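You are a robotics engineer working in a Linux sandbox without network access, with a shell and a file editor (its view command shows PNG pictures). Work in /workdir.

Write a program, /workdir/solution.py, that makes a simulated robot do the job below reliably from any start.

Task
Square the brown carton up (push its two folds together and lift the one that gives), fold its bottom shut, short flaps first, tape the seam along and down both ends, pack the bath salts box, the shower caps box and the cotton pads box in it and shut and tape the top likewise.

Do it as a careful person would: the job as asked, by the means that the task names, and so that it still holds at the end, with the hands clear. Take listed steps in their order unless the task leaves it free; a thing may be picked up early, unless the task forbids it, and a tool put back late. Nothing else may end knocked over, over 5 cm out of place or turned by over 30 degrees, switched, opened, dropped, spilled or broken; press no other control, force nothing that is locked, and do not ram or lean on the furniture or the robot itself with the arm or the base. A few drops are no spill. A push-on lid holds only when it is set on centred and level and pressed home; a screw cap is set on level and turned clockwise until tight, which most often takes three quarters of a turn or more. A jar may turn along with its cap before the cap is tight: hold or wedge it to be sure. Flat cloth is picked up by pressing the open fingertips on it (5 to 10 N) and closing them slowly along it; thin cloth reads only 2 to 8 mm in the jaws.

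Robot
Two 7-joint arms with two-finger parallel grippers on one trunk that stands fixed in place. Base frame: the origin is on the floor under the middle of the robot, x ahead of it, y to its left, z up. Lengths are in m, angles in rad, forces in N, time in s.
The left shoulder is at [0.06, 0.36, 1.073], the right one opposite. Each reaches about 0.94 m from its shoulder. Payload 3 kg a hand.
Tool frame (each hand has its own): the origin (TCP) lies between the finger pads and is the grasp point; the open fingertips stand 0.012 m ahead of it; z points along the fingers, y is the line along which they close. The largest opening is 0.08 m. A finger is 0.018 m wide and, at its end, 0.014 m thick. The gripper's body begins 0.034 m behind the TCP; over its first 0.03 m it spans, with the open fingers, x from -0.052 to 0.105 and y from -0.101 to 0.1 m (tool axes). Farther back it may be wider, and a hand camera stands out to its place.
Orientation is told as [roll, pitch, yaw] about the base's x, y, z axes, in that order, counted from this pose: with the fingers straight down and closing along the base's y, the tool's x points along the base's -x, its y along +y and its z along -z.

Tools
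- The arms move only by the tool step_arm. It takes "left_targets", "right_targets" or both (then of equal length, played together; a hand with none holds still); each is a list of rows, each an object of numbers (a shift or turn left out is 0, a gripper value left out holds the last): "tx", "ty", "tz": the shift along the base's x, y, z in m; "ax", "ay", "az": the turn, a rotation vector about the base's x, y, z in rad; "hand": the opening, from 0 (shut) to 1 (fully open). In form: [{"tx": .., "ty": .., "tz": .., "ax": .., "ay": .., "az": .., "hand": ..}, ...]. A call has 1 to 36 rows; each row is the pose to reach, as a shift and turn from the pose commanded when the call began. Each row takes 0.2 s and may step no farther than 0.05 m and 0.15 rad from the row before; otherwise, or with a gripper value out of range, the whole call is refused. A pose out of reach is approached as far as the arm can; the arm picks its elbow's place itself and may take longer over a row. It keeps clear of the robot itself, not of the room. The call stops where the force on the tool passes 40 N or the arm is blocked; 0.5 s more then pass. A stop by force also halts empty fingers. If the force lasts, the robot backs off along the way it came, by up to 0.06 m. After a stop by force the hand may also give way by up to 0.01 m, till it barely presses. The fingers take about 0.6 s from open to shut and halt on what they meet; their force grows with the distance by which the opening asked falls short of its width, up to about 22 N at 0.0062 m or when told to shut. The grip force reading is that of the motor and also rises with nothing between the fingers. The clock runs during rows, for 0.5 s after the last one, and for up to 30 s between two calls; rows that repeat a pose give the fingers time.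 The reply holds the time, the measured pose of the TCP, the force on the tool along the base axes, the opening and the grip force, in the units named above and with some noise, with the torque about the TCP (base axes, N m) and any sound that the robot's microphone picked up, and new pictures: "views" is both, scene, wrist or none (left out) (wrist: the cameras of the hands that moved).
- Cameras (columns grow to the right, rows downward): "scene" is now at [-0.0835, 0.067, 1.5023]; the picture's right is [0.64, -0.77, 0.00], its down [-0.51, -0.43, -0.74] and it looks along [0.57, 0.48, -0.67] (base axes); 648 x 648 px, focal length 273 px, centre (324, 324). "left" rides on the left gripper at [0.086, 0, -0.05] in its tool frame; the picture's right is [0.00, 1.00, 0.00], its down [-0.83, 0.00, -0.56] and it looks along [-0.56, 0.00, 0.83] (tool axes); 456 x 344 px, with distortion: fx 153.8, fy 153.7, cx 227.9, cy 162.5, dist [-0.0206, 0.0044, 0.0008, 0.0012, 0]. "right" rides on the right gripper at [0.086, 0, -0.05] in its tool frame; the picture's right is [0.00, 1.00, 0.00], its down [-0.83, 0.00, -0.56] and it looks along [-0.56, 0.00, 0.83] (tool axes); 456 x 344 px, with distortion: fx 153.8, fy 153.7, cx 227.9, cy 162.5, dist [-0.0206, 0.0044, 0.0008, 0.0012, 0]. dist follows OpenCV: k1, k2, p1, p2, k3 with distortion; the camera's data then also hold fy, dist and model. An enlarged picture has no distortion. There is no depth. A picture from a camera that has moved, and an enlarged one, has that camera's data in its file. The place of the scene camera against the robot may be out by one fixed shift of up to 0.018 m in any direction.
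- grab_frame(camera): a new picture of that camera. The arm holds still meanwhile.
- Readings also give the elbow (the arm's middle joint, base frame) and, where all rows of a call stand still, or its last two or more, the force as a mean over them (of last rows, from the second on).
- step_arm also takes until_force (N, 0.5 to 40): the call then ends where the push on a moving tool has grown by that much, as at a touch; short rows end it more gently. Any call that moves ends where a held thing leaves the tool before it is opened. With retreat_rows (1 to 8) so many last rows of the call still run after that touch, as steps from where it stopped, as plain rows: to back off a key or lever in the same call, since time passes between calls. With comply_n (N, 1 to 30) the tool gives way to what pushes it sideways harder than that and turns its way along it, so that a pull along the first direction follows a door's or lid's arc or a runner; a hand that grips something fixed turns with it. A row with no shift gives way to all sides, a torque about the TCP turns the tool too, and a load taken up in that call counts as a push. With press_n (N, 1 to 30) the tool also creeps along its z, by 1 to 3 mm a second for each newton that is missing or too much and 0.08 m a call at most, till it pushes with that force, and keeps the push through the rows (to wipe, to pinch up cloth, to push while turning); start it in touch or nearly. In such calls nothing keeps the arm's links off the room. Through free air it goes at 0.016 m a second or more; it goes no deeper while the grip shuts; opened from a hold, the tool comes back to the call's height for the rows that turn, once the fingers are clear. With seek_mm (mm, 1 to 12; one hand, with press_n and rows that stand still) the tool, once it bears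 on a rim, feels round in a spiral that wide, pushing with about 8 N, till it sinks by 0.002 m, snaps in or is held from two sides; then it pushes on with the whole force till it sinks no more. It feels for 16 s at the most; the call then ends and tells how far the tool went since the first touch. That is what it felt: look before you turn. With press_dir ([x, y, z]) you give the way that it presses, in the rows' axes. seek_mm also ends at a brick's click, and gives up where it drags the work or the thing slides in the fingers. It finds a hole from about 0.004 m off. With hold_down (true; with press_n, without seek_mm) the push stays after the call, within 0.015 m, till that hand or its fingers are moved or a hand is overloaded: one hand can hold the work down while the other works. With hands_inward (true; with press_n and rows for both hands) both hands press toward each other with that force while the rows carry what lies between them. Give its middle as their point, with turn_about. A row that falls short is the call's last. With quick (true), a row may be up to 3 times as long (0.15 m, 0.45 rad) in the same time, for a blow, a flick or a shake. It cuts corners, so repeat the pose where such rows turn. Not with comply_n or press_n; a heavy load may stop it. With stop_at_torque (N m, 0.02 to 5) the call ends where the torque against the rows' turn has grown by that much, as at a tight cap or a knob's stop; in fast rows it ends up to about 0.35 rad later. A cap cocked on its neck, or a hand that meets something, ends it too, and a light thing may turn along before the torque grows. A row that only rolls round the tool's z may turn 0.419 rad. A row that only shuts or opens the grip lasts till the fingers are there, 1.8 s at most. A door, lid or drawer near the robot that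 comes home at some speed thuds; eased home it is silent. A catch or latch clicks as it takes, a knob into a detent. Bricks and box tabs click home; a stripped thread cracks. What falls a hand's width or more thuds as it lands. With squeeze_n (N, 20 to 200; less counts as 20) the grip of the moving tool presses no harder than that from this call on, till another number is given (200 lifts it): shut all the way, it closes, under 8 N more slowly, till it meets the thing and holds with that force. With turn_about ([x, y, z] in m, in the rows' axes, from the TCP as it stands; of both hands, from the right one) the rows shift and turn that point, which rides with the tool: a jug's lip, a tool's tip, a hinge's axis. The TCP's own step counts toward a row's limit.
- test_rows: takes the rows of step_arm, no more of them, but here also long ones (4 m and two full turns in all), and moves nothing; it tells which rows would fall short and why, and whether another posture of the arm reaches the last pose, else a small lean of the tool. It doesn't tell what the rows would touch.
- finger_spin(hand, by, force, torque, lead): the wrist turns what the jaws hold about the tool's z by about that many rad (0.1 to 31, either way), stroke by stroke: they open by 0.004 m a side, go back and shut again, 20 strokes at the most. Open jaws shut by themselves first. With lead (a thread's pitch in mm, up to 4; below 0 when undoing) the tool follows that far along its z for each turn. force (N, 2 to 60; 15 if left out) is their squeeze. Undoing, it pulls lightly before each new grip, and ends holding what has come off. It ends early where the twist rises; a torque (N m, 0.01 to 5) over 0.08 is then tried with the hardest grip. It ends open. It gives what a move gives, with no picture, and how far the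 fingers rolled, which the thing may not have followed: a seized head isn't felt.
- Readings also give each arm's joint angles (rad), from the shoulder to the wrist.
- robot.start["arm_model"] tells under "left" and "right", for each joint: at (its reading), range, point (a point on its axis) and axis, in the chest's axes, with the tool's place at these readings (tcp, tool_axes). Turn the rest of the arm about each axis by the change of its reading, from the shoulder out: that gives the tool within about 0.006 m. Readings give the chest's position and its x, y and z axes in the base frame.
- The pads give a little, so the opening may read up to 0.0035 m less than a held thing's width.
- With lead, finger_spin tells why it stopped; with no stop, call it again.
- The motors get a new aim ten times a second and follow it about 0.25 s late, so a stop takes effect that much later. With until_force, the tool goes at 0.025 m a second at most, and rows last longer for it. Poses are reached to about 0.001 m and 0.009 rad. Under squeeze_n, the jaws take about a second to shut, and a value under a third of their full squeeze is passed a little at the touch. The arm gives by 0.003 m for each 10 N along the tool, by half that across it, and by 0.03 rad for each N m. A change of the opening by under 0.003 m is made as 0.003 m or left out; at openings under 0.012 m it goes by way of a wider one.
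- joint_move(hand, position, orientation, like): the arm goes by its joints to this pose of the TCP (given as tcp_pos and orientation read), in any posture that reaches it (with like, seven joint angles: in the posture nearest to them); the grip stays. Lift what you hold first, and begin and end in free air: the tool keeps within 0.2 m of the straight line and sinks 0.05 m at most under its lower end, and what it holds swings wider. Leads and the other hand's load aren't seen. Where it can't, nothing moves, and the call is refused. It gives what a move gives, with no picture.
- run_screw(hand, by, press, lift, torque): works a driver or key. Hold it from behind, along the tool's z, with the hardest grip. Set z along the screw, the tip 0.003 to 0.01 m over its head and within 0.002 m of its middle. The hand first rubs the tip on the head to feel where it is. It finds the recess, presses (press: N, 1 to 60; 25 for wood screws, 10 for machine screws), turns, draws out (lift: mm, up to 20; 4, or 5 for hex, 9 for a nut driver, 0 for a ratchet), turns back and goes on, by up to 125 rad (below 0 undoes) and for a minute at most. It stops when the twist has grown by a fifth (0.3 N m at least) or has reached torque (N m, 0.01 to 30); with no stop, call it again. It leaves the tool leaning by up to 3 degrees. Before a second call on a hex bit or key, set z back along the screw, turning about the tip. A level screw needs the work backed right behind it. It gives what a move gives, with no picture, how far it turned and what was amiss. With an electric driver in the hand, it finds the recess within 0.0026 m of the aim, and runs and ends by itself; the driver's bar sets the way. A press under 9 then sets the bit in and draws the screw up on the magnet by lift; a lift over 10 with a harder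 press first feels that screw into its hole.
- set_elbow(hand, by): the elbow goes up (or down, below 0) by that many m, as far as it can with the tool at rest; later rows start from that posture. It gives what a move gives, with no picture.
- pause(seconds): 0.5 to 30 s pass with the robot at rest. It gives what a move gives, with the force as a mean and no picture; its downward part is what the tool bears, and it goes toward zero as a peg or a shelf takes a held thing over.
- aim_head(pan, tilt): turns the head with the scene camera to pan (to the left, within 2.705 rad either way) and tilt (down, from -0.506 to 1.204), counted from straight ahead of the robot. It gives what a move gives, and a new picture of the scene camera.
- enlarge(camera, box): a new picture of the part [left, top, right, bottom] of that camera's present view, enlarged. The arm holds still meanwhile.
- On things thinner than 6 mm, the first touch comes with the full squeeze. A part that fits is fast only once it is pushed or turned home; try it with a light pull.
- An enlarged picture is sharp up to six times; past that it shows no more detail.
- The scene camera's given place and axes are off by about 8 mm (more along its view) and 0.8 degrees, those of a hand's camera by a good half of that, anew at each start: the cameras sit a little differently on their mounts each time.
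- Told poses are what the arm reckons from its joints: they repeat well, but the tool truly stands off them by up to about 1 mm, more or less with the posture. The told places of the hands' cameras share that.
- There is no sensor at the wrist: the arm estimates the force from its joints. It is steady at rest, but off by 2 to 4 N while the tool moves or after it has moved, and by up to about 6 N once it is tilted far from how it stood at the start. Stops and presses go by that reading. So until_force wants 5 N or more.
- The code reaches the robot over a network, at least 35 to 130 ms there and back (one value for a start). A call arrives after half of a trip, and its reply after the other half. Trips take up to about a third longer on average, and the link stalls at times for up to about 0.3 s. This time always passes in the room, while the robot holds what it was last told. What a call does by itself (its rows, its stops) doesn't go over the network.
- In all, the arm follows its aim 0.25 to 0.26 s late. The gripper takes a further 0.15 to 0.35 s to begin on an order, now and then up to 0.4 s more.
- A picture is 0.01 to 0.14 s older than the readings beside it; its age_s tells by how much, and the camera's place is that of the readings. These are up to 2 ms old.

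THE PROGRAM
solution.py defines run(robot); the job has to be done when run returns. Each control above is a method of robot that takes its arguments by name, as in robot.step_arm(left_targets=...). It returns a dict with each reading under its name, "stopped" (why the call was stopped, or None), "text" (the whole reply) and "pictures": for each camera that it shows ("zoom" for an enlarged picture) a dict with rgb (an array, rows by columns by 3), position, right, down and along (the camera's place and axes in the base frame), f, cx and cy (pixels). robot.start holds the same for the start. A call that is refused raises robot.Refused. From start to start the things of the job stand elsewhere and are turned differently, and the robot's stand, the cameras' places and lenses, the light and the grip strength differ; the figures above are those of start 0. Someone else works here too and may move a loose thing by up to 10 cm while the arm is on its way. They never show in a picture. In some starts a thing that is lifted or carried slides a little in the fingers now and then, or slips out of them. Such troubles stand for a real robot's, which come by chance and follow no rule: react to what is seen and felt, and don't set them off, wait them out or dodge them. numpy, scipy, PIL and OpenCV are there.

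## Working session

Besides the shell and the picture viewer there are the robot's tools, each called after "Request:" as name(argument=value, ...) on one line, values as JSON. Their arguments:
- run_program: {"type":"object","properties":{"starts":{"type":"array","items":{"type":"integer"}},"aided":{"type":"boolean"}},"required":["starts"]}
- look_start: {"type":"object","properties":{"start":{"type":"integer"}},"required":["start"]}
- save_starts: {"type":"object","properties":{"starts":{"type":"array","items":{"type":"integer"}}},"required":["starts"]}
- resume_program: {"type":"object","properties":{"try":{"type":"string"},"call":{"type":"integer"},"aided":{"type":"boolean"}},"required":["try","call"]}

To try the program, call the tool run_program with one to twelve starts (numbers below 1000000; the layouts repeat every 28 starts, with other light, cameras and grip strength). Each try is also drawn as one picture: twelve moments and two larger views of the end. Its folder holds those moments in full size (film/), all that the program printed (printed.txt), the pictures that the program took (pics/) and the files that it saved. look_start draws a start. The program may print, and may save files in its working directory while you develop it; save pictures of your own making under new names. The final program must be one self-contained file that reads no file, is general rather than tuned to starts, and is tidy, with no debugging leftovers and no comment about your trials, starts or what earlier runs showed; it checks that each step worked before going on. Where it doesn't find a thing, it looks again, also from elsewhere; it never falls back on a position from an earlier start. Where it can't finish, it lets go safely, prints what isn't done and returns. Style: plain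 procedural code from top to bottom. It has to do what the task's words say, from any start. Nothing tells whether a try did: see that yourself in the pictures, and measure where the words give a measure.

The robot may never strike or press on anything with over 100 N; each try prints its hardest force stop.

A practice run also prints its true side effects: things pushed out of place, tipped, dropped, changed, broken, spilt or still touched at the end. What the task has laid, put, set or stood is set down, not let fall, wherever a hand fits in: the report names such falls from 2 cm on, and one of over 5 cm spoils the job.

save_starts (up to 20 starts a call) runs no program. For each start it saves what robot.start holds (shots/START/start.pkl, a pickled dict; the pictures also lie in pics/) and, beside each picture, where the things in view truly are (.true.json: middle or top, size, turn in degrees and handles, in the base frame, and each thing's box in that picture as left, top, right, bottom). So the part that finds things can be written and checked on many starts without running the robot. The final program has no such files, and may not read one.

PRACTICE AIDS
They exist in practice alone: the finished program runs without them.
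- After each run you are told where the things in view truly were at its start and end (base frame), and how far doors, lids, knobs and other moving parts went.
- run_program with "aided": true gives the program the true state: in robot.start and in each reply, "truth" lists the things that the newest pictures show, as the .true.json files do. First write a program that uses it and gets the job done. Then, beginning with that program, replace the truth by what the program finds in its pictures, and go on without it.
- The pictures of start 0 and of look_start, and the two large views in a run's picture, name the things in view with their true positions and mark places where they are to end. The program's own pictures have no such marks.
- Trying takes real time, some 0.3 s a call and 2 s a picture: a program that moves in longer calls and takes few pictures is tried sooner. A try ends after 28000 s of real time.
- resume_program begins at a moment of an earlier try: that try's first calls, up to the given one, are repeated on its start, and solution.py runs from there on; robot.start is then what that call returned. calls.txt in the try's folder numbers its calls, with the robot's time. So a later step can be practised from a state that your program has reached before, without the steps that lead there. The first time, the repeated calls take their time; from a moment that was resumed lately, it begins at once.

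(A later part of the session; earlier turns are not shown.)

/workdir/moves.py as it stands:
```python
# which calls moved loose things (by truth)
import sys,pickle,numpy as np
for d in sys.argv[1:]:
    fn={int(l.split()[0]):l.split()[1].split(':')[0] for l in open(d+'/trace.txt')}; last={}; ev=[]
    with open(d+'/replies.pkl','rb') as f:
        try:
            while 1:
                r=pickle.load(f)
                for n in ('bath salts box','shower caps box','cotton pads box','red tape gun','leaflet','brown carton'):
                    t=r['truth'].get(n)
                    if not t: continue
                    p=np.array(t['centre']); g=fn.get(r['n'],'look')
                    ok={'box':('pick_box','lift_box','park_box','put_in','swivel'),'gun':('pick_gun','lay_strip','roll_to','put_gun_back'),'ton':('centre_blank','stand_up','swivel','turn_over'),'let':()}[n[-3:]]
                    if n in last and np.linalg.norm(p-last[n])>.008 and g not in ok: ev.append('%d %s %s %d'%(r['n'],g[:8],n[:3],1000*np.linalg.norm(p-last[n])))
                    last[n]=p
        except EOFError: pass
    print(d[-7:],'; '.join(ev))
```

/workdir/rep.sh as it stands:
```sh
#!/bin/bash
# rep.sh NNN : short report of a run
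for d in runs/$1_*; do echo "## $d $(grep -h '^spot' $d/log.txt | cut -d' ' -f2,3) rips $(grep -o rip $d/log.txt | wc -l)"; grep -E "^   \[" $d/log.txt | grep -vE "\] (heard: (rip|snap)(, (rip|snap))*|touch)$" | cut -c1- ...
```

```bash
cd /workdir; ./rep.sh 051; python3 moves.py runs/051_*; grep -h "^tape" runs/051*/log.txt | sort | head -3
```

```text
## runs/051_start1 (630,0,738) 0 rips 0
   [21] left hand out of reach, approached as far as the arm can: row 1
   [22] right hand out of reach, approached as far as the arm can: row 1
   [119] left hand out of reach, approached as far as the arm can: row 1
   [157] stopped in row 1 (right hand): the force on the tool passed its limit at 84 N
FAIL @157 Trouble('stopped in row 1 (right hand): the force on the tool passed its limit at 84 N') [('tape', 1051), ('pick_gun', 960), ('set_jaws', 212), ('move_one', 208), ('move', 193)] w92 b:94,94,48,50 t:0,0,0,0 
## runs/051_start15 (690,0,742) 0 rips 0
   [21] left hand out of reach, approached as far as the arm can: row 1
   [22] right hand out of reach, approached as far as the arm can: row 1
   [29] left hand out of reach, approached as far as the arm can: row 1
   [30] right hand out of reach, approached as far as the arm can: row 1
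   [121] left hand out of reach, approached as far as the arm can: row 1
   [153] right hand out of reach, approached as far as the arm can: row 11 (row 11: the arm is stretched; short by 0.031 m and 0.0 rad)
FAIL @153 Trouble('a pose is out of reach') [('tape', 1051), ('pick_gun', 952), ('move', 193)] w93 b:97,92,48,51 t:0,0,1,1 
## runs/051_start2 (624,-88,735) -8 rips 0
   [21] left hand out of reach, approached as far as the arm can: row 1
   [22] right hand out of reach, approached as far as the arm can: row 1
   [29] left hand out of reach, approached as far as the arm can: row 1
   [82] stopped in row 2 (right hand): the force on the tool passed its limit at 40 N
FAIL @82 Trouble('stopped in row 2 (right hand): the force on the tool passed its limit at 40 N') [('make_room', 704), ('park_box', 676), ('pick_box', 651), ('slide_box', 625), ('move_one', 208), ('move', 193)] w178 b:0,0,0,0 t:0,-,0,0 
## runs/051_start27 (609,163,731) 15 rips 1
   [21] right hand out of reach, approached as far as the arm can: row 1
   [48] left hand out of reach, approached as far as the arm can: row 1
   [63] left hand out of reach, approached as far as the arm can: row 1
   [88] left hand out of reach, approached as far as the arm can: row 1
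   [133] stopped in row 9 (left hand): the force on the tool passed its limit at 40 N
FAIL @133 Trouble('stopped in row 9 (left hand): the force on the tool passed its limit at 40 N') [('tape', 1052), ('lay_strip', 1019), ('move', 193)] w93 b:95,94,81,83 t:0,0,0,1 
## runs/051_start3 (630,0,747) 0 rips 24
   [21] left hand out of reach, approached as far as the arm can: row 1
   [22] right hand out of reach, approached as far as the arm can: row 1
   [29] left hand out of reach, approached as far as the arm can: row 1
   [102] left hand out of reach, approached as far as the arm can: row 1
   [111] left hand out of reach, approached as far as the arm can: row 1
   [167] left hand out of reach, approached as far as the arm can: row 1
== END @323 t702 w93 b:89,93,90,90 t:90,88,90,90
## runs/051_start5 (614,-142,738) -13 rips 0
   [21] left hand out of reach, approached as far as the arm can: row 1
   [22] right hand out of reach, approached as far as the arm can: row 1
   [69] stopped in row 2 (right hand): the force on the tool passed its limit at 40 N
FAIL @69 Trouble('stopped in row 2 (right hand): the force on the tool passed its limit at 40 N') [('make_room', 704), ('park_box', 676), ('pick_box', 651), ('slide_box', 625), ('move_one', 208), ('move', 193)] w178 b:0,0,0,0 t:0,-,0,0 
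## runs/051_start7 (630,0,744) 0 rips 25
   [21] left hand out of reach, approached as far as the arm can: row 1
   [22] right hand out of reach, approached as far as the arm can: row 1
   [29] right hand out of reach, approached as far as the arm can: row 1
   [108] left hand out of reach, approached as far as the arm can: row 1
   [247] right hand out of reach, approached as far as the arm can: row 1
   [256] left hand out of reach, approached as far as the arm can: row 1
== END @332 t727 w93 b:89,89,90,90 t:90,88,90,90
## runs/051_start8 (630,0,729) 0 rips 24
   [21] left hand out of reach, approached as far as the arm can: row 1
   [22] right hand out of reach, approached as far as the arm can: row 1
   [29] left hand out of reach, approached as far as the arm can: row 1
   [30] right hand out of reach, approached as far as the arm can: row 1
   [91] left hand out of reach, approached as far as the arm can: row 1
   [116] left hand out of reach, approached as far as the arm can: row 1
== END @340 t726 w93 b:89,91,90,90 t:90,88,90,90
_start1 70 slide_bo cot 35
start15 72 slide_bo cot 132
_start2 57 slide_bo cot 91
start27 
_start3 
_start5 
_start7 
_start8 72 slide_bo sho 86
tape 0.28 0.41 held (-3,0,0,0,-4,0)
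tape 0.32 0.64 held (-3,0,1,0,-4,0)
tape 0.37 0.58 held (-3,0,0,0,-17,0)
```

```bash
cd /workdir && ls && wc -l src/*.py && cat mk.sh rep.sh tr.sh && cat src/a_base.py
```

```text
dev.py
dry.py
dry2.py
ed.py
exp_close.py
exp_flip.py
exp_overfold.py
exp_pack.py
exp_tape1.py
exp_tape2.py
exp_tip.py
exp_top.py
fits.py
ik.py
kin.py
last.sh
lib0.py
lib1.py
mk.sh
mont.py
moves.py
pics
plan.py
rect.py
rep.sh
runs
shots
solution.py
src
start0
survey.py
tp.py
tr.sh
  238 src/a_base.py
  275 src/b_vision.py
  219 src/c_front.py
  208 src/d_carton.py
  120 src/e_tape.py
   70 src/f_pack.py
   23 src/z_run.py
 1153 total
#!/bin/bash
# mk.sh final | mk.sh LAST [FIRST trydir]
cd /workdir; cat src/*.py > solution.py
[ "$1" = final ] && exit
python3 - "$@" <<'P'
import sys,pickle
a=sys.argv[1:]; st=''
if len(a)>1:
    b=open(f'runs/{a[2]}/state{a[1]}.pkl','rb').read(); st=__import__('zlib').compress(b).hex(); print('resume',a[2],'call',pickle.loads(b)['n'])
open('solution.py','a').write(open('dev.py').read()+f'FIRST,LAST={a[1] if st else 0},{a[0]}\nSTATE="{st}"\n')
P
#!/bin/bash
# rep.sh NNN : short report of a run
for d in runs/$1_*; do echo "## $d $(grep -h '^spot' $d/log.txt | cut -d' ' -f2,3) rips $(grep -o rip $d/log.txt | wc -l)"; grep -E "^   \[" $d/log.txt | grep -vE "\] (heard: (rip|snap)(, (rip|snap))*|touch)$" | cut -c1-190 | head -6; grep -E "END|FAIL" $d/log.txt | sed -E 's/ \(the readings.*measured one//; s/\[-?[0-9.]+, -?[0-9.]+, .*//' | cut -c1-260; done
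#!/bin/bash
# tr.sh trydir pattern
grep -E "${2:-.}" runs/$1/trace.txt | sed -E 's/ o[0-9.]*\/[0-9-]*//g; s/ b:0,0,0,0 t:0,.,0,0//; s/^([0-9]+ .{6})[a-z_]*/\1/'
"""Set up a flat carton, tape its bottom, pack three boxes into it, then shut and tape its top.

Lengths are in metres, angles in degrees, poses are 4 x 4 matrices in the base frame.
Things are found by fitting their known shapes to their colours in the scene camera,
which is first calibrated on the two hands. The table's height is found by touch.
"""
import itertools
from contextlib import suppress
from types import SimpleNamespace

import cv2
import numpy as np
from scipy.optimize import least_squares, minimize
from scipy.spatial.transform import Rotation

X, Y, Z = np.eye(3)
CUBE = np.array(list(itertools.product((-0.5, 0.5), repeat=3)))

# The robot.
SIDE = {"left": 1, "right": -1}
DOWN = np.diag([-1.0, 1.0, -1.0, 1.0])      # fingers down, hand camera toward the robot
TIP = 0.012                                 # fingertips ahead of the TCP
FINGER = 0.009                              # half a finger's width
JAWS = 0.08                                 # largest opening
REACH = 0.775                               # from a shoulder, with the fingers down
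FAR_REACH = 0.9                             # with the fingers leaning outward
MARK = (0.0922, 0.0, -0.0659)               # middle of the hand camera's black housing
MARK_SIZE, MARK_TILT = 0.024, -34.2

# The carton. Its frame lies on the table, with x along the long walls.
LONG, SHORT, FLAP, CARD = 0.21, 0.14, 0.071, 0.004
BLANK = np.array([LONG + SHORT, 0.238, 0.013])     # folded flat
RIM = {"bottom": 0.167, "top": 0.098}       # height of the long flaps' hinges with that end up

# The boxes.
BOXES = {
    "bath salts box": (0.085, 0.05, 0.05),
    "shower caps box": (0.09, 0.052, 0.032),
    "cotton pads box": (0.08, 0.054, 0.054),
}

# The tape gun. Its frame lies in its middle, with x toward the nose and z up as it lies.
GUN_HEIGHT = 0.0295
ROLL, ROLL_RADIUS = np.array([0.037, 0.009, 0.0]), 0.054
ROLLER, ROLLER_RADIUS = np.array([0.141, -0.05, 0.0]), 0.0125
HANDLE, HANDLE_SIZE = np.array([-0.0887, -0.016, 0.002]), (0.1274, 0.018, 0.029)
GUN_GRASP = np.array([[-1, 0, 0, -0.026], [0, 1, 0, -0.016], [0, 0, -1, -0.004], [0, 0, 0, 1]])
TAPE = 0.048

# Tints as (log red/green, log blue/green), counted from the table's own.
TINTS = {
    "table": (0.0, 0.0),
    "white": (0.14, 0.16),
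    "carton": (0.35, -0.16),
    "bath salts box": (0.27, 0.58),
    "shower caps box": (-0.6, 0.16),
    "cotton pads box": (0.48, 0.26),
    "tape gun": (1.15, 0.04),
    "tape": (0.59, -0.65),
}

job = SimpleNamespace()                     # the robot, and what has been measured so far


class Trouble(Exception):
    """A step did not work."""


class Slipped(Trouble):
    """A thing has left the hand that held it."""


# ---------------------------------------------------------------- geometry

def sin(angle):
    return np.sin(np.radians(angle))


def cos(angle):
    return np.cos(np.radians(angle))


def wrap(angle, period=360):
    return (angle + period / 2) % period - period / 2


def rigid(point, rotation):
    pose = np.eye(4)
    pose[:3, :3], pose[:3, 3] = rotation, point
    return pose


def shift(x=0.0, y=0.0, z=0.0):
    return rigid((x, y, z), np.eye(3))


def turn(axis, angle):
    return rigid((0, 0, 0), Rotation.from_rotvec(np.multiply(axis, angle), degrees=True).as_matrix())


def level(x, y, z, yaw):
    return shift(x, y, z) @ turn(Z, yaw)


def inverse(pose):
    return np.linalg.inv(pose)


def apply(pose, points):
    return np.asarray(points, float) @ pose[:3, :3].T + pose[:3, 3]


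def heading(pose):
    return np.degrees(np.arctan2(pose[1, 0], pose[0, 0]))


def change(start, end):
    """The shift and the rotation vector (rad) that lead from one pose to another."""
    return end[:3, 3] - start[:3, 3], Rotation.from_matrix(end[:3, :3] @ start[:3, :3].T).as_rotvec()


def between(start, end, part):
    way, swing = change(start, end)
    return rigid(start[:3, 3] + way * part, Rotation.from_rotvec(swing * part).as_matrix() @ start[:3, :3])


def raised(pose, height):
    return shift(z=height) @ pose


def tips(x, y, z, yaw=0.0, lean=0.0):
    """The tool's pose with its fingertips at a point; a positive lean lowers the hand camera."""
    return level(x, y, z, yaw) @ turn(Y, -lean) @ DOWN @ shift(z=-TIP)


def from_shoulder(hand, points):
    return np.asarray(points)[..., :2] - (0.06, 0.36 * SIDE[hand])


def stretch(hand, points):
    return np.linalg.norm(from_shoulder(hand, points), axis=-1)


# ---------------------------------------------------------------- motion

def call(control, **arguments):
    try:
        reply = getattr(job.robot, control)(**arguments)
    except job.robot.Refused as refusal:
        raise Trouble(f"{control} was refused: {refusal}") from refusal
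    if "left_tcp_pos" in reply:
        job.reading = reply
    job.heard += " ".join(line for line in reply["text"].splitlines() if line.startswith("heard"))
    return reply


def measured(hand):
    rotation = Rotation.from_euler("xyz", job.reading[hand + "_orientation"]).as_matrix()
    return rigid(job.reading[hand + "_tcp_pos"], rotation) @ DOWN


def force(hand):
    return np.array(job.reading[hand + "_force"])


def opening(hand):
    return job.reading[hand + "_opening"]


def move(left=None, right=None, jaws=None, step=0.04, swing=0.13, **options):
    """Lead one hand or both through poses, in step. Tells whether a touch ended the move.

    step (m) and swing (rad) are the most that one row may cover.
    """
    ways = {hand: [job.aim[hand], *np.reshape(way, (-1, 4, 4))]
            for hand, way in zip(SIDE, (left, right)) if way is not None}
    poses = []
    for leg in range(max(len(way) for way in ways.values()) - 1):
        legs = {hand: (way + way[-1:] * (leg + 1))[leg:leg + 2] for hand, way in ways.items()}
        sizes = np.linalg.norm([change(*ends) for ends in legs.values()], axis=2) / (step, swing)
        count = max(1, int(np.ceil(sizes.max() - 1e-6)))
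        poses += [{hand: between(*ends, (i + 1) / count) for hand, ends in legs.items()} for i in range(count)]
    for first in range(0, len(poses), 36):
        part = poses[first:first + 36]
        targets = {hand + "_targets": [row(job.aim[hand], pose[hand], jaws) for pose in part] for hand in ways}
        reply = call("step_arm", **targets, **options)
        job.aim.update(part[-1])
        if reply["stopped"] or "out of reach" in reply["text"]:
            take_bearings(ways)
            why = reply["stopped"] or "a pose is out of reach"
            if "as much as was asked" in why:
                return True
            raise (Slipped if "left the tool" in why else Trouble)(why)
    return False


def row(start, end, jaws):
    values = dict(zip(("tx", "ty", "tz", "ax", "ay", "az"), np.concatenate(change(start, end)).tolist()))
    return values if jaws is None else {**values, "hand": float(jaws)}


def move_both(pairs, **options):
    """Lead both hands through (left, right) pairs of poses."""
    return move(*zip(*pairs), **options)


def move_one(hand, way, **options):
    return move(**{hand: way}, **options)


def set_jaws(hand, jaws, **options):
    move_one(hand, job.aim[hand], jaws=jaws, **options)


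def take_bearings(hands):
    """Count further moves from the measured poses; the hands must be at rest and touch nothing."""
    job.aim.update({hand: measured(hand) for hand in hands})


def withdraw(rests):
    """Take hands up and then to poses of rest, with their elbows up and out of the scene camera's view."""
    move(**{hand: [raised(job.aim[hand], max(0.0, job.table + 0.27 - job.aim[hand][2, 3])), rest, rest, rest]
            for hand, rest in rests.items()})
    for hand, rest in rests.items():
        ahead, elbow = from_shoulder(hand, [rest[:3, 3], job.reading[hand + "_elbow"]])
        if abs(np.linalg.det([ahead, elbow])) > 0.06 * np.linalg.norm(ahead):
            call("set_elbow", hand=hand, by=0.2)
    take_bearings(rests)


def stand_aside(hands=tuple(SIDE)):
    withdraw({hand: job.spot @ tips(-0.13, 0.38 * SIDE[hand], 0.34) for hand in hands})


def clear_view():
    withdraw({hand: tips(0.43, 0.5 * side, 1.15) for hand, side in SIDE.items()})
```

```bash
cd /workdir && cat src/c_front.py
```

```text
# ---------------------------------------------------------------- getting ready

def find_mark(picture, hand_pose, window):
    """Where a hand camera's black housing shows, within a window of where it should."""
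    corners = apply(hand_pose @ shift(*MARK) @ turn(Y, MARK_TILT), CUBE * MARK_SIZE)
    mask = silhouette(picture, [corners])
    left, top, width, height = cv2.boundingRect(mask)
    pattern = np.float32(np.pad(mask[top:top + height, left:left + width], 8))
    pattern = cv2.GaussianBlur(pattern, (0, 0), 2.5) - pattern
    shade = np.pad(np.log(np.float32(picture["rgb"].max(2)) + 8), window + 8, mode="edge")
    shade = shade[top:top + height + 2 * window + 16, left:left + width + 2 * window + 16]
    corner = cv2.minMaxLoc(cv2.matchTemplate(shade, pattern, cv2.TM_CCORR))[3]
    return project(picture, apply(hand_pose, MARK)) + corner - window


def calibrate_camera():
    """Show the scene camera both hands in several places and work out how it truly sits."""
    job.overview = call("aim_head", pan=0.0, tilt=0.8)["pictures"]["scene"]
    views = []
    for x, y, z, roll in ((0.48, 0.22, 1.12, 0), (0.62, 0.25, 0.98, 45), (0.5, 0.22, 0.88, 30),
                          (0.68, 0.22, 0.87, 0), (0.68, 0.42, 0.87, 0), (0.48, 0.42, 0.87, 0)):
        pair = [shift(x, y * side, z) @ turn(X, -roll * side) @ turn(Z, 60 * side) @ DOWN for side in (1, -1)]
        move_both([pair] * 3, jaws=1)
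        for hand in SIDE:
            views.append((look_at(apply(measured(hand), MARK), 0.0), measured(hand)))

    def misses(error):
        return (np.array([project(corrected(view, error), apply(pose, MARK)) for view, pose in views]) - marks).ravel()

    error = np.zeros(6)
    for window in (120, 30, 10):
        marks = [find_mark(corrected(view, error), pose, window) for view, pose in views]
        error = least_squares(misses, error, loss="soft_l1", x_scale=0.001).x
    if np.median(np.abs(misses(error))) > 2:
        raise Trouble("the scene camera does not show the hands clearly")
    job.camera_error = error


def nearer_hand(point):
    return min(SIDE, key=lambda hand: stretch(hand, point))


def feel_table():
    """Touch the middle of the flat carton to learn the table's height."""
    clear_view()
    map_table()
    blank = find_blank()
    for _ in range(3):
        point = blank[:3, 3]
        hand = nearer_hand(point)
        above = tips(*point)
        move_one(hand, [raised(above, 0.2), raised(above, 0.045)], jaws=0.3)
        if not move_one(hand, raised(above, -0.03), step=0.002, until_force=6):
            raise Trouble("the table is not to be felt")
        job.table = measured(hand)[2, 3] - TIP - BLANK[2]
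        clear_view()
        blank = find_blank(blank)
        if np.linalg.norm(blank[:2, 3] - point[:2]) < 0.06:
            map_table()
            note_backdrop(blank)
            return
    raise Trouble("the carton does not lie still")


def parking_place(spot, taken, gap):
    """The best place for a box that is clear of the work at a spot and of taken places, or None."""
    grid = table_grid()
    ahead, left, _ = np.moveaxis(apply(inverse(spot), grid), 2, 0)
    free = (left > 0.3) & (left < 0.6) & (job.inside > 0.04) & (stretch("left", grid) < REACH) & (grid[..., 0] > 0.45)
    for point in taken:
        free &= np.linalg.norm(grid - point, axis=2) > gap
    awkward = np.abs(ahead + 0.08) + 0.5 * np.abs(left - 0.4)
    return grid[free][awkward[free].argmin()] if free.any() else None


def choose_spot():
    """Pick the work spot: as straight ahead as the table, the tape gun and room for the boxes allow."""
    job.gun = find_gun()
    outline = apply(job.gun, np.vstack([HANDLE + CUBE * HANDLE_SIZE, disc(ROLL, ROLL_RADIUS)]))
    roomy = table_grid()[job.inside > 0.09]
    for bearing in sorted(range(-16, 17), key=abs):
        ahead, left, _ = apply(turn(Z, -bearing), roomy).T
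        distance = max(0.63, ahead[np.abs(left) < 0.005].min(initial=1.0))
        spot = turn(Z, bearing) @ shift(distance, 0, job.table)
        ahead, left, _ = apply(inverse(spot), outline).T
        if stretch("left", apply(spot, 0.041 * X)) > REACH + 0.015:
            continue
        if np.any((np.abs(ahead) < 0.12) & (np.abs(left) < 0.35)):
            continue
        places = []
        while len(places) < len(BOXES) and (place := parking_place(spot, places, 0.115)) is not None:
            places.append(place)
        if len(places) == len(BOXES):
            job.spot = spot
            return
    raise Trouble("there is no room on the table where both hands reach")


def slide_box(name, way):
    """Press lightly on a box that the left hand cannot grasp and slide it along a way."""
    top = job.boxes[name][:3, 3] + Z * BOXES[name][2]
    start = top - 0.008 * way / np.linalg.norm(way)
    hand = nearer_hand(start)
    out = np.append(from_shoulder(hand, start), 0) / stretch(hand, start)
    start -= out * max(0.0, stretch(hand, start) - FAR_REACH)
    lean = np.interp(stretch(hand, [start, start + way]).max(), (0.76, FAR_REACH), (0, 45))
    yaw = np.degrees(np.arctan2(out[1], out[0])) - 170 * SIDE[hand]     # the hand camera away from the table
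    on = raised(tips(*start, yaw, -lean), FINGER * sin(lean) - 0.003)
    halfway = tips(*(start - out * max(0.0, stretch(hand, start) - 0.7))[:2], job.table + 0.22, yaw / 2)
    move_one(hand, [halfway, raised(on, 0.04)], jaws=0.2)
    if not move_one(hand, raised(on, 0.008), step=0.008, until_force=8):
        move_one(hand, on, step=0.004)
        move_one(hand, shift(*way) @ on, step=0.012)
    move_one(hand, raised(job.aim[hand], 0.04), step=0.015)
    move_one(hand, halfway)
    stand_aside([hand])


def hemmed_in(name):
    """Whether another box stands where the fingers have to go down."""
    def outline(pose, size):
        return cv2.minAreaRect(np.float32(1000 * apply(pose, block(size))[:, :2]))

    fingers = outline(job.boxes[name], (0.024, BOXES[name][1] + 0.05, 0))
    return any(cv2.rotatedRectangleIntersection(fingers, outline(box, BOXES[other]))[0]
               for other, box in job.boxes.items() if other != name)


def pick_box(name, depth, offset=0.0):
    """One go at a box with the left hand, the fingertips `depth` down its sides and `offset` from its middle.

    Tells whether the box is in the hand. If not, it has moved or has been slid to a better place.
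    """
    _, width, height = BOXES[name]
    box, wide = job.boxes[name], (width + 0.018) / JAWS
    beyond = stretch("left", box[:3, 3]) - REACH
    if beyond > 0.01:
        slide_box(name, -(beyond + 0.02) * np.append(from_shoulder("left", box[:3, 3]), 0) / (beyond + REACH))
        return False
    grasp = level(*box[:3, 3], wrap(heading(box) + 30, 180) - 30) @ tips(-offset, 0, height - depth)
    move(raised(grasp, 0.11), jaws=wide)
    moved = inverse(box) @ find_box(name, box)
    if np.linalg.norm(moved[:3, 3]) > 0.007 or abs(wrap(heading(moved), 180)) > 8:
        return False
    move([raised(grasp, 0.11), raised(grasp, 0.05)], step=0.03)
    if move(grasp, step=0.005, until_force=8):
        stand_aside(["left"])
        job.boxes[name] = box = find_box(name, box)
        if hemmed_in(name):
            slide_box(name, -0.06 * np.sign(box[:2, 0] @ from_shoulder("left", box[:3, 3])) * box[:3, 0])
        return False
    set_jaws("left", 0, squeeze_n=20)
    if abs(opening("left") - width) > 0.006:
        set_jaws("left", wide)
        return False
    move(raised(grasp, 0.02), step=0.01)
    return True


def park_box(name, place):
    depth = 0.018
    with suppress(Slipped):
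        if pick_box(name, depth):
            down = level(*place, heading(job.spot)) @ tips(0, 0, BOXES[name][2] - depth)
            move([raised(job.aim["left"], 0.05), raised(down, 0.07), raised(down, 0.016)], step=0.03)
            move(down, step=0.004, until_force=8)
            set_jaws("left", (BOXES[name][1] + 0.018) / JAWS)
    stand_aside(["left"])


def make_room():
    """Move the boxes that lie in the way, close together or out of reach to the left of the spot."""
    def others(name):
        return [box[:3, 3] for other, box in job.boxes.items() if other != name]

    def astray(name):
        box = job.boxes[name]
        return (apply(inverse(job.spot) @ box, block(BOXES[name]))[:, 1].min() < 0.262
                or stretch("left", box[:3, 3]) > REACH + 0.01
                or np.linalg.norm(others(name) - box[:3, 3], axis=1).min() < 0.09 or hemmed_in(name))

    job.boxes = dict.fromkeys(BOXES)
    for _ in range(16):
        job.boxes = {name: find_box(name, box) for name, box in job.boxes.items()}
        if not any(map(astray, BOXES)):
            return
        name = min(filter(astray, BOXES), key=lambda one: (hemmed_in(one), stretch("left", job.boxes[one][:3, 3])))
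        places = [parking_place(job.spot, others(name), gap) for gap in (0.11, 0.1)]
        if places[-1] is None:
            break
        park_box(name, places[places[0] is None])
        job.boxes[name] = None
    raise Trouble("the boxes are still in the way")


def centre_blank():
    """Press on the flat carton and slide it to the spot, the fold that gives to the right."""
    goal = job.spot @ level(0, -SHORT / 2 - 0.015, 0, -90)
    blank = find_blank()
    for _ in range(8):
        yaw = wrap(heading(goal) - heading(blank))
        if np.linalg.norm(goal[:3, 3] - blank[:3, 3]) < 0.01 and abs(yaw) < 3:
            job.carton = blank @ shift(-SHORT / 2)
            return
        yaw = np.clip(yaw, -45, 45)
        start = level(*blank[:3, 3], heading(job.spot) - yaw / 2)
        presses = {hand: tips(0, 0.1 * side, BLANK[2] - 0.006 - 0.001 * side, -90 * side) for hand, side in SIDE.items()}
        if any(stretch(hand, (start @ press)[:3, 3]) > REACH for hand, press in presses.items()):
            yaw, presses = 0, {nearer_hand(blank[:3, 3]): tips(0, 0, BLANK[2] - 0.005)}
        slid = level(*goal[:3, 3], heading(start))
        way = [slid @ turn(Z, yaw * part) for part in np.linspace(0, 1, 6)]
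        for poses, step in (([raised(start, 0.15), raised(start, 0.02)], 0.04), ([start], 0.005), (way, 0.015),
                            ([raised(way[-1], 0.03)], 0.01)):
            move(**{hand: [pose @ press for pose in poses] for hand, press in presses.items()}, jaws=0.5, step=step)
        stand_aside()
        blank = find_blank(goal)
    raise Trouble("the flat carton does not slide to the work spot")
```

```bash
cd /workdir && cat src/e_tape.py src/z_run.py
```

```text
# ---------------------------------------------------------------- taping

WALL = LONG / 2 + CARD + ROLLER_RADIUS      # the roller's axis when it touches an end wall


def pick_gun():
    """Grasp the handle with a finger against the roll, which keeps the gun from twisting in the jaws."""
    job.gun = find_gun(job.gun)
    for _ in range(4):
        grasp = job.gun @ shift(0.002) @ GUN_GRASP
        behind = job.gun @ shift(-0.008) @ GUN_GRASP
        move(right=job.gun @ shift(-0.008, -0.06, 0.14) @ GUN_GRASP, jaws=0.55)
        before, job.gun = job.gun, find_gun(job.gun)
        if np.linalg.norm(apply(job.gun, HANDLE) - apply(before, HANDLE)) > 0.004:
            continue
        move(right=[raised(behind, 0.1), raised(behind, 0.05)], step=0.025)
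        if not move(right=behind, step=0.005, until_force=8):
            set_jaws("right", 0.35)
            move(right=grasp, step=0.003)
            set_jaws("right", 0, squeeze_n=200)
            if 0.018 < opening("right") < 0.026:
                move(right=raised(grasp, 0.03), step=0.005)
                job.held = inverse(GUN_GRASP)
                return
            set_jaws("right", 0.55)
        move(right=raised(job.aim["right"], 0.1), step=0.02)
    raise Trouble("the tape gun cannot be grasped")


def put_gun_back():
    down = job.gun @ inverse(job.held)
    move(right=[raised(down, 0.2), raised(down, 0.025)], step=0.02, swing=0.06)
    move(right=down, step=0.004, until_force=10)
    set_jaws("right", 0.55)
    move(right=[job.aim["right"] @ shift(0.006), raised(down, 0.1) @ shift(0.006)], step=0.02)


def gun_pose(end, x, z, slant):
    """The right hand with the roller over the seam's line; the handle slants back from upright."""
    roller = job.carton @ shift(x, 0, RIM[end] + CARD / 2 + z)
    return roller @ turn(X, 90) @ turn(Z, slant - 90) @ shift(*-ROLLER) @ inverse(job.held)


def roll_to(end, *points, step=0.005):
    """Lead the roller through (x, z, slant) points. Tells what was heard on the way."""
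    way = []
    for point in points:
        count = 1 + int(abs(point[2] - job.roller[2]) / 3)
        way += [gun_pose(end, *one) for one in np.linspace(job.roller, point, count + 1)[1:]]
        job.roller = point
    job.heard = ""
    move(right=way, step=step, swing=0.06)
    return job.heard


def tape_wall(end, side, heights, slant, pushes):
    """Press the roller on an end wall, harder until the tape is heard to pull, at two heights."""
    taken = []
    for z in heights:
        pulled = False
        while not pulled:
            pulled = "rip" in roll_to(end, (side * (WALL - pushes[0]), z, slant), step=0.003)
            if pulled or len(pushes) == 1:
                break
            pushes = pushes[1:]
        taken.append(pulled)
    return all(taken)


def lay_strip(end):
    """Run one strip up the far wall, along the seam and down the near wall, and cut it."""
    job.roller = (WALL + 0.012, 0.08, 0)
    move(right=[raised(job.aim["right"], 0.12), outward("right", gun_pose(end, 0, 0.09, 0), 0.12, 0),
                gun_pose(end, 0.02, 0.09, 0)], step=0.02, swing=0.06)
    find_held_gun()
    move(right=gun_pose(end, *job.roller), step=0.02, swing=0.06)
    holding = job.carton @ tips(-0.07, 0, RIM[end] - 0.008)
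    move([raised(holding, 0.13), raised(holding, 0.07)], jaws=1)
    move(holding, step=0.008)

    roll_to(end, (WALL + 0.008, -0.04, 0), step=0.015)
    far = tape_wall(end, 1, (-0.04, -0.012), 0, (0.008, 0.012, 0.016, 0.02))
    over, on = ROLLER_RADIUS + 0.008, ROLLER_RADIUS - 0.003
    roll_to(end, (WALL + 0.002, -0.006, 0), (WALL, over, 0), (0.102, over, 0), step=0.008)
    roll_to(end, (0.102, on, 0), (0.075, on, 0), step=0.004)
    move(raised(holding, 0.06), step=0.015)
    move(outward("left", holding, 0.2, 0.06))
    roll_to(end, (-0.04, on, 10))
    holding = shift(*0.04 * job.carton[:3, 0]) @ at_long_flap(end, "left", 90, 45, 0.025)
    move([outward("left", holding, 0.1, 0.07), raised(holding, 0.02)], jaws=0.6)
    move(raised(holding, -0.006), step=0.005)
    roll_to(end, (-0.104, on, 10))
    roll_to(end, (-0.112, over, 15), (-WALL - 0.008, over, 50), (-WALL - 0.008, -0.014, 85), step=0.012)
    near = tape_wall(end, -1, (-0.014, -0.04), 85, (0.003, 0.005, 0.007, 0.01))

    heard = roll_to(end, (-WALL - 0.001, -0.04, 85), (-WALL - 0.001, -0.04, 33), step=0.012)
    if "snap" not in heard:
        heard += roll_to(end, (-WALL, -0.04, 25))
    heard += roll_to(end, (-WALL - 0.025, -0.03, 33), (-WALL - 0.025, 0.06, 33), step=0.015)
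    move(outward("left", holding, 0.05, 0.07), step=0.02)
    stand_aside(["left"])
    move(right=outward("right", gun_pose(end, -0.05, 0.09, 20), 0.22, 0), step=0.02, swing=0.06)
    return far and near and "snap" in heard


def tape(end):
    """Tape a seam, with a further strip if one is not heard and seen to be whole."""
    for _ in range(4):
        whole = False
        with suppress(Slipped):
            pick_gun()
            whole = lay_strip(end)
            put_gun_back()
        stand_aside()
        job.carton = find_carton(job.carton, end, short=90, long=90 if whole else 60)[0]
        if whole and seam_is_taped(end):
            return
    raise Trouble("the tape does not hold")


STEPS = [
    ("calibrate the scene camera", calibrate_camera),
    ("feel the table", feel_table),
    ("choose a work spot", choose_spot),
    ("move the boxes aside", make_room),
    ("slide the flat carton to the spot", centre_blank),
    ("square the carton up", square_up),
    ("stand it bottom up", stand_up),
    ("fold the bottom shut", shut, "bottom"),
    ("tape the bottom", tape, "bottom"),
    ("turn the carton over", turn_over),
    ("pack the three boxes", pack),
    ("fold the top shut", shut, "top"),
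    ("tape the top", tape, "top"),
]


def begin(robot):
    vars(job).clear()
    job.robot, job.reading, job.heard = robot, robot.start, ""
    job.aim = {hand: measured(hand) for hand in SIDE}
    job.camera_error = np.zeros(6)
    job.table = 0.74                        # a common table height, good until it has been felt
```

```bash
cd /workdir && cat src/d_carton.py src/f_pack.py
```

```text
# ---------------------------------------------------------------- setting the carton up

def at_fixed_fold(angle, push):
    """The left hand on the table against the fold that stays down; it leans away as the wall rises."""
    lean = np.interp(angle, (30, 84), (0, 35))
    height = 0.0025 + 2 * FINGER * sin(lean)
    wall = max(0.0, height - CARD - CARD * cos(angle)) * cos(angle) / sin(angle) - CARD * sin(angle)
    return job.carton @ tips(wall + push - LONG / 2, 0, height, 0, lean) @ shift(FINGER)


def at_rising_fold(angle, push, press=0.0):
    """The open right hand with one fingertip's edge in the fold that gives and the other on the top panel."""
    fold = shift(LONG / 2 + SHORT * cos(angle) - push, 0, CARD + SHORT * sin(angle) - press)
    return job.carton @ fold @ turn(Y, np.interp(angle, (20, 60), (9, 3))) @ tips(-JAWS / 2, 0, 0, 90)


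def open_blank(flat):
    """Push the two folds together, lift the one that gives and fold it well past square."""
    def hands(angle, push, press=0.0):
        return at_fixed_fold(angle, push), at_rising_fold(angle, push, press)

    def squeeze():
        return (force("right") - force("left")) @ job.carton[:3, 0] / 2

    move_both([[raised(pose, height) for pose in hands(flat, -0.012)] for height in (0.15, 0.06)], jaws=1)
    set_jaws("left", 0.4)
    if move_both([hands(flat, -0.012)], step=0.005, until_force=8):
        return False
    take_bearings(SIDE)
    move_both([hands(flat, -0.012), hands(flat, 0.014)], step=0.004)
    if squeeze() < 12:
        return False
    lifting = [hands(*stage) for stage in ((flat, 0.014), (7, 0.013), (12, 0.011), (20, 0.007), (30, 0.004), (40, 0.003))]
    move_both(lifting, step=0.006)
    if squeeze() > 14:                      # it has risen as one stiff board
        move_both([*lifting[::-1], hands(flat, -0.012)], step=0.008)
        return False
    move_both([hands(angle, 0.003, press) for angle, press in ((50, 0.001), (60, 0.002), (72, 0.003), (84, 0.011))],
              step=0.008)
    # From here on the right hand presses the carton on the table, and the left makes way for the wall.
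    move(at_fixed_fold(84, -0.015), at_rising_fold(96, 0.001, 0.011), step=0.008)
    move([raised(at_fixed_fold(84, -out), up) for out, up in ((0.025, 0.05), (0.07, 0.1), (0.2, 0.2))])
    move(right=[at_rising_fold(angle, 0, press) for angle, press in np.linspace((103, 0.008), (131, 0.002), 5)], step=0.008)
    call("pause", seconds=10)
    move(right=[at_rising_fold(angle, 0, -lift) for angle, lift in ((115, 0.002), (100, 0.006), (80, 0.03))], step=0.015)
    return True


def square_up():
    """Open the carton so far that it springs back to square."""
    for flat in (2.1, 1.7, 2.6, 2.1):
        opened = open_blank(flat)
        stand_aside()
        if not opened:
            centre_blank()
            continue
        job.carton, (job.opened,) = find_tube(job.carton, 85)
        if abs(job.opened - 90) < 12:
            return
    raise Trouble("the carton does not stay square")


def clamp(middle, half, roll, droop=0):
    """Both hands pointing at each other, their fingertips `half` to either side of a pose."""
    return [middle @ shift(y=side * half) @ turn(Y, roll) @ tips(0, 0, 0, 90 * side, droop - 90) for side in (1, -1)]


def stand_up():
    """Take the carton between both hands and tip it onto its open top flaps."""
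    above_middle, half = 0.042, LONG / 2 - 0.003
    height = SHORT / 2 + CARD + above_middle
    start = job.carton @ level(height * cos(job.opened), 0, height, 90)
    end = job.spot @ shift(above_middle, 0, BLANK[1] / 2)
    move_both([clamp(raised(start, 0.12), 0.2, -90), clamp(raised(start, 0.06), 0.135, -90)], jaws=0.35)
    move_both([clamp(start, 0.125, -90)], step=0.02)
    move_both([clamp(start, half, -90)], step=0.006)
    way = []
    for angle in range(0, 91, 15):
        middle = between(start, end, angle / 90)
        middle[2, 3] = job.table + 0.015 + height * cos(angle) + BLANK[1] / 2 * sin(angle)
        way.append(clamp(middle, half, angle - 90))
    move_both(way, step=0.02, swing=0.1)
    move_both([clamp(end, half, 0)], step=0.005, until_force=8)
    move_both([clamp(end, 0.125, 0), clamp(raised(end, 0.04), 0.2, 0)], step=0.02)
    stand_aside()
    job.carton = find_carton(crosswise(), "bottom")[0]


# ---------------------------------------------------------------- folding flaps

def turning_hand():
    return nearer_hand(job.spot[:3, 3])


def crosswise():
    """The carton's pose with one end toward each hand."""
    return job.spot @ turn(Z, -90 * SIDE[turning_hand()])


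def lengthwise():
    """The carton's pose with its seam running away, turned so that the taping arm reaches both ends."""
    def awkward(yaw):
        far, near = stretch("right", apply(job.spot @ turn(Z, yaw), [(0.16, -0.21, 0), (-0.29, -0.21, 0)]))
        return max(0, far - 0.765) + max(0, 0.29 - near), abs(yaw)

    return job.spot @ turn(Z, min(range(-25, 26), key=awkward))


def swivel(end, goal):
    """Take an upright long flap and slide the carton round by it."""
    hand = turning_hand()
    grasp = tips(0, -SIDE[hand] * (SHORT + CARD) / 2, RIM[end] + 0.043)
    move_one(hand, [raised(job.carton @ grasp, height) for height in (0.1, 0.04)], jaws=0.6)
    if move_one(hand, job.carton @ grasp, step=0.005, until_force=8):
        raise Trouble("the long flap does not stand upright")
    set_jaws(hand, 0, squeeze_n=200)
    move_one(hand, [between(job.carton, goal, part) @ grasp for part in np.linspace(0, 1, 7)], swing=0.1)
    set_jaws(hand, 0.5)
    move_one(hand, raised(goal @ grasp, 0.08))
    stand_aside([hand])


def fold_short_flaps(end):
    """Fold both short flaps in at once, past flat, and hold them until their creases have set."""
    if abs(wrap(heading(job.carton) - heading(crosswise()))) > 20:
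        swivel(end, crosswise())
        job.carton = find_carton(crosswise(), end)[0]
    side = SIDE[turning_hand()]
    hinges = job.carton @ level(0, 0, RIM[end] - CARD, 90 * side)

    def hands(out, left, right):
        return hinges @ tips(0, out, left), hinges @ tips(0, -out, right)

    move_both([hands(0.22, 0.1, 0.1), hands(0.18, 0.05, 0.05)], jaws=1)
    way = [hands(out, z, z) for out, z in ((0.15, 0.05), (0.125, 0.045), (0.122, 0.02), (0.122, 0.002))]
    if end == "bottom":
        way += [hands(0.122, -0.036, -0.036), hands(0.128, -0.04, -0.04)]
    else:
        way += [hands(0.122, *(-0.016, -0.006)[::side])]    # the boxes leave less room
    move_both(way, step=0.01)
    call("pause", seconds=10)
    move_both([way[-2], hands(0.122, 0.1, 0.1)], step=0.02)
    stand_aside()
    job.carton, short, _ = find_carton(job.carton, end, short=70)
    return min(short) > 30


def at_long_flap(end, hand, angle, lean, radius=None):
    """A hand with its fingertips on the outside of its long flap, which leans inward by an angle."""
    side = SIDE[hand]
    radius = radius or np.interp(angle, (30, 80), (0.045, 0.034))
    gap = CARD / 2 + FINGER * abs(cos(angle + lean))
    out = (SHORT + CARD) / 2 - radius * sin(angle) + gap * cos(angle)
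    return job.carton @ tips(0, side * out, RIM[end] + radius * cos(angle) + gap * sin(angle), -90 * side, lean)


def outward(hand, pose, out, up):
    return shift(*job.carton[:3, 1] * SIDE[hand] * out) @ raised(pose, up)


def reach_long_flaps(end, hands, angle, lean):
    ready = {hand: at_long_flap(end, hand, angle, lean) for hand in hands}
    move(**{hand: [outward(hand, pose, 0.05, 0.07), pose] for hand, pose in ready.items()}, jaws=1)


def push_long_flaps(end, hands, leans):
    """Push long flaps down flat. Tells whether they went there without jamming on the short ones."""
    def ways(angles):
        return {hand: [at_long_flap(end, hand, angle, np.interp(angle, (0, 55), leans)) for angle in angles]
                for hand in hands}

    if move(**ways(range(8, 53, 11)), step=0.005, until_force=25):
        return False
    move(**ways(range(63, 97, 11)), step=0.006)
    return True


def fold_long_flaps(end):
    """Fold the long flaps over the short ones. At the top these spring up, so a hand holds them down."""
    swivel(end, lengthwise())
    job.carton = find_carton(lengthwise(), end, short=70)[0]
    if end == "bottom":
        reach_long_flaps(end, SIDE, -20, 15)
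        flat = push_long_flaps(end, SIDE, (15, 30))
    else:
        over, on = (job.carton @ tips(x, 0.035, RIM[end] + z, -90) for x, z in ((0.006, 0.051), (-0.002, -0.012)))
        reach_long_flaps(end, ["right"], -25, 20)
        move([raised(over, 0.07), over], jaws=1)
        move(on, step=0.01)
        flat = push_long_flaps(end, ["right"], (20, 45))
        move(raised(on, 0.11))
        reach_long_flaps(end, ["left"], -25, 20)
        flat = flat and push_long_flaps(end, ["left"], (20, 45))
    if flat:
        call("pause", seconds=6)
    move(**{hand: outward(hand, job.aim[hand], 0.06, 0.1) for hand in SIDE}, step=0.02)
    stand_aside()
    job.carton, _, long = find_carton(job.carton, end, short=80, long=50 if flat else 10)
    return flat and min(long) > 25


def shut(end):
    for _ in range(3):
        if fold_short_flaps(end) and fold_long_flaps(end):
            return
    raise Trouble("the flaps do not stay folded")


# ---------------------------------------------------------------- packing

def turn_over():
    """Take the carton by its long walls, roll it end over end and set it down on its bottom."""
    half, droop = SHORT / 2 - 0.003, 12
    start, aloft, end = raised(job.carton, 0.102), raised(lengthwise(), 0.16), raised(lengthwise(), 0.066)
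    move_both([clamp(raised(start, 0.12), 0.16, -180, -droop), clamp(raised(start, 0.03), 0.095, -180, -droop)], jaws=1)
    move_both([clamp(start, 0.09, -180, -droop), clamp(start, half, -180, -droop)], step=0.006)
    move_both([clamp(aloft, half, roll, droop * cos(roll)) for roll in range(-180, 1, 15)], step=0.015)
    move_both([clamp(raised(end, 0.03), half, 0, droop)], step=0.015)
    move_both([clamp(end, half, 0, droop)], step=0.004, until_force=8)
    move_both([clamp(raised(end, 0.005), 0.09, 0, droop), clamp(raised(end, 0.14), 0.14, 0, droop)], step=0.02)
    stand_aside()
    job.carton = find_carton(lengthwise(), "top")[0]


def spread_long_flaps():
    """Bend the top's long flaps outward, where the hand can press them down as it reaches in."""
    def hands(out, z):
        return [job.carton @ tips(0, side * out, RIM["top"] + z, -90 * side, 25) for side in (1, -1)]

    move_both([hands(0.09, 0.13), hands(0.06, 0.1)], jaws=1)
    move_both([hands(0.046, 0.075), hands(0.046, 0.055)], step=0.02)
    move_both([hands(0.072 + 0.055 * sin(angle) - 0.01 * cos(angle), 0.055 * cos(angle) + 0.006 * sin(angle))
               for angle in range(0, 91, 10)], step=0.012)
    call("pause", seconds=1)
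    move_both([hands(0.13, 0.1)], step=0.02)
    stand_aside()


def put_in(name, yaw, depth, height):
    """Set a box into the far (yaw 0) or near (yaw -180) end, the fingertips going down to a height."""
    for _ in range(6):
        job.carton = find_carton(job.carton, "top", long=-45)[0]
        job.boxes[name] = find_box(name, job.boxes[name])
        with suppress(Slipped):
            if pick_box(name, depth, 0.01):
                inside = job.carton @ turn(Z, yaw) @ tips(0.041, 0, height)
                lifted = raised(job.aim["left"], job.table + 0.22 - job.aim["left"][2, 3])
                beside = job.carton @ tips(0, 0.2, 0.22, yaw / 2)
                move([lifted, beside, raised(inside, 0.22 - height)], step=0.03)
                move(raised(inside, 0.05), step=0.015)
                move(inside, step=0.006)
                set_jaws("left", (BOXES[name][1] + 0.012) / JAWS)
                move(raised(inside, 0.15), step=0.02)
                move(beside)
                del job.boxes[name]
        stand_aside(["left"])
        if name not in job.boxes:
            return
    raise Trouble(f"the {name} cannot be put in")


def pack():
    spread_long_flaps()
    put_in("bath salts box", 0, 0.011, 0.056)
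    put_in("shower caps box", 0, 0.016, 0.076)
    put_in("cotton pads box", -180, 0.014, 0.056)
    job.carton = find_carton(job.carton, "top", long=-45)[0]

    def hands(angle):
        return [at_long_flap("top", hand, angle, max(15, 8 - angle), 0.047) for hand in SIDE]

    move_both([[outward(hand, pose, 0.06, 0.06) for hand, pose in zip(SIDE, hands(-62))], hands(-62)], jaws=1)
    move_both([hands(angle) for angle in range(-50, 15, 16)], step=0.012)
    move_both([hands(-35)], step=0.02)
    stand_aside()
    job.carton = find_carton(job.carton, "top")[0]
```

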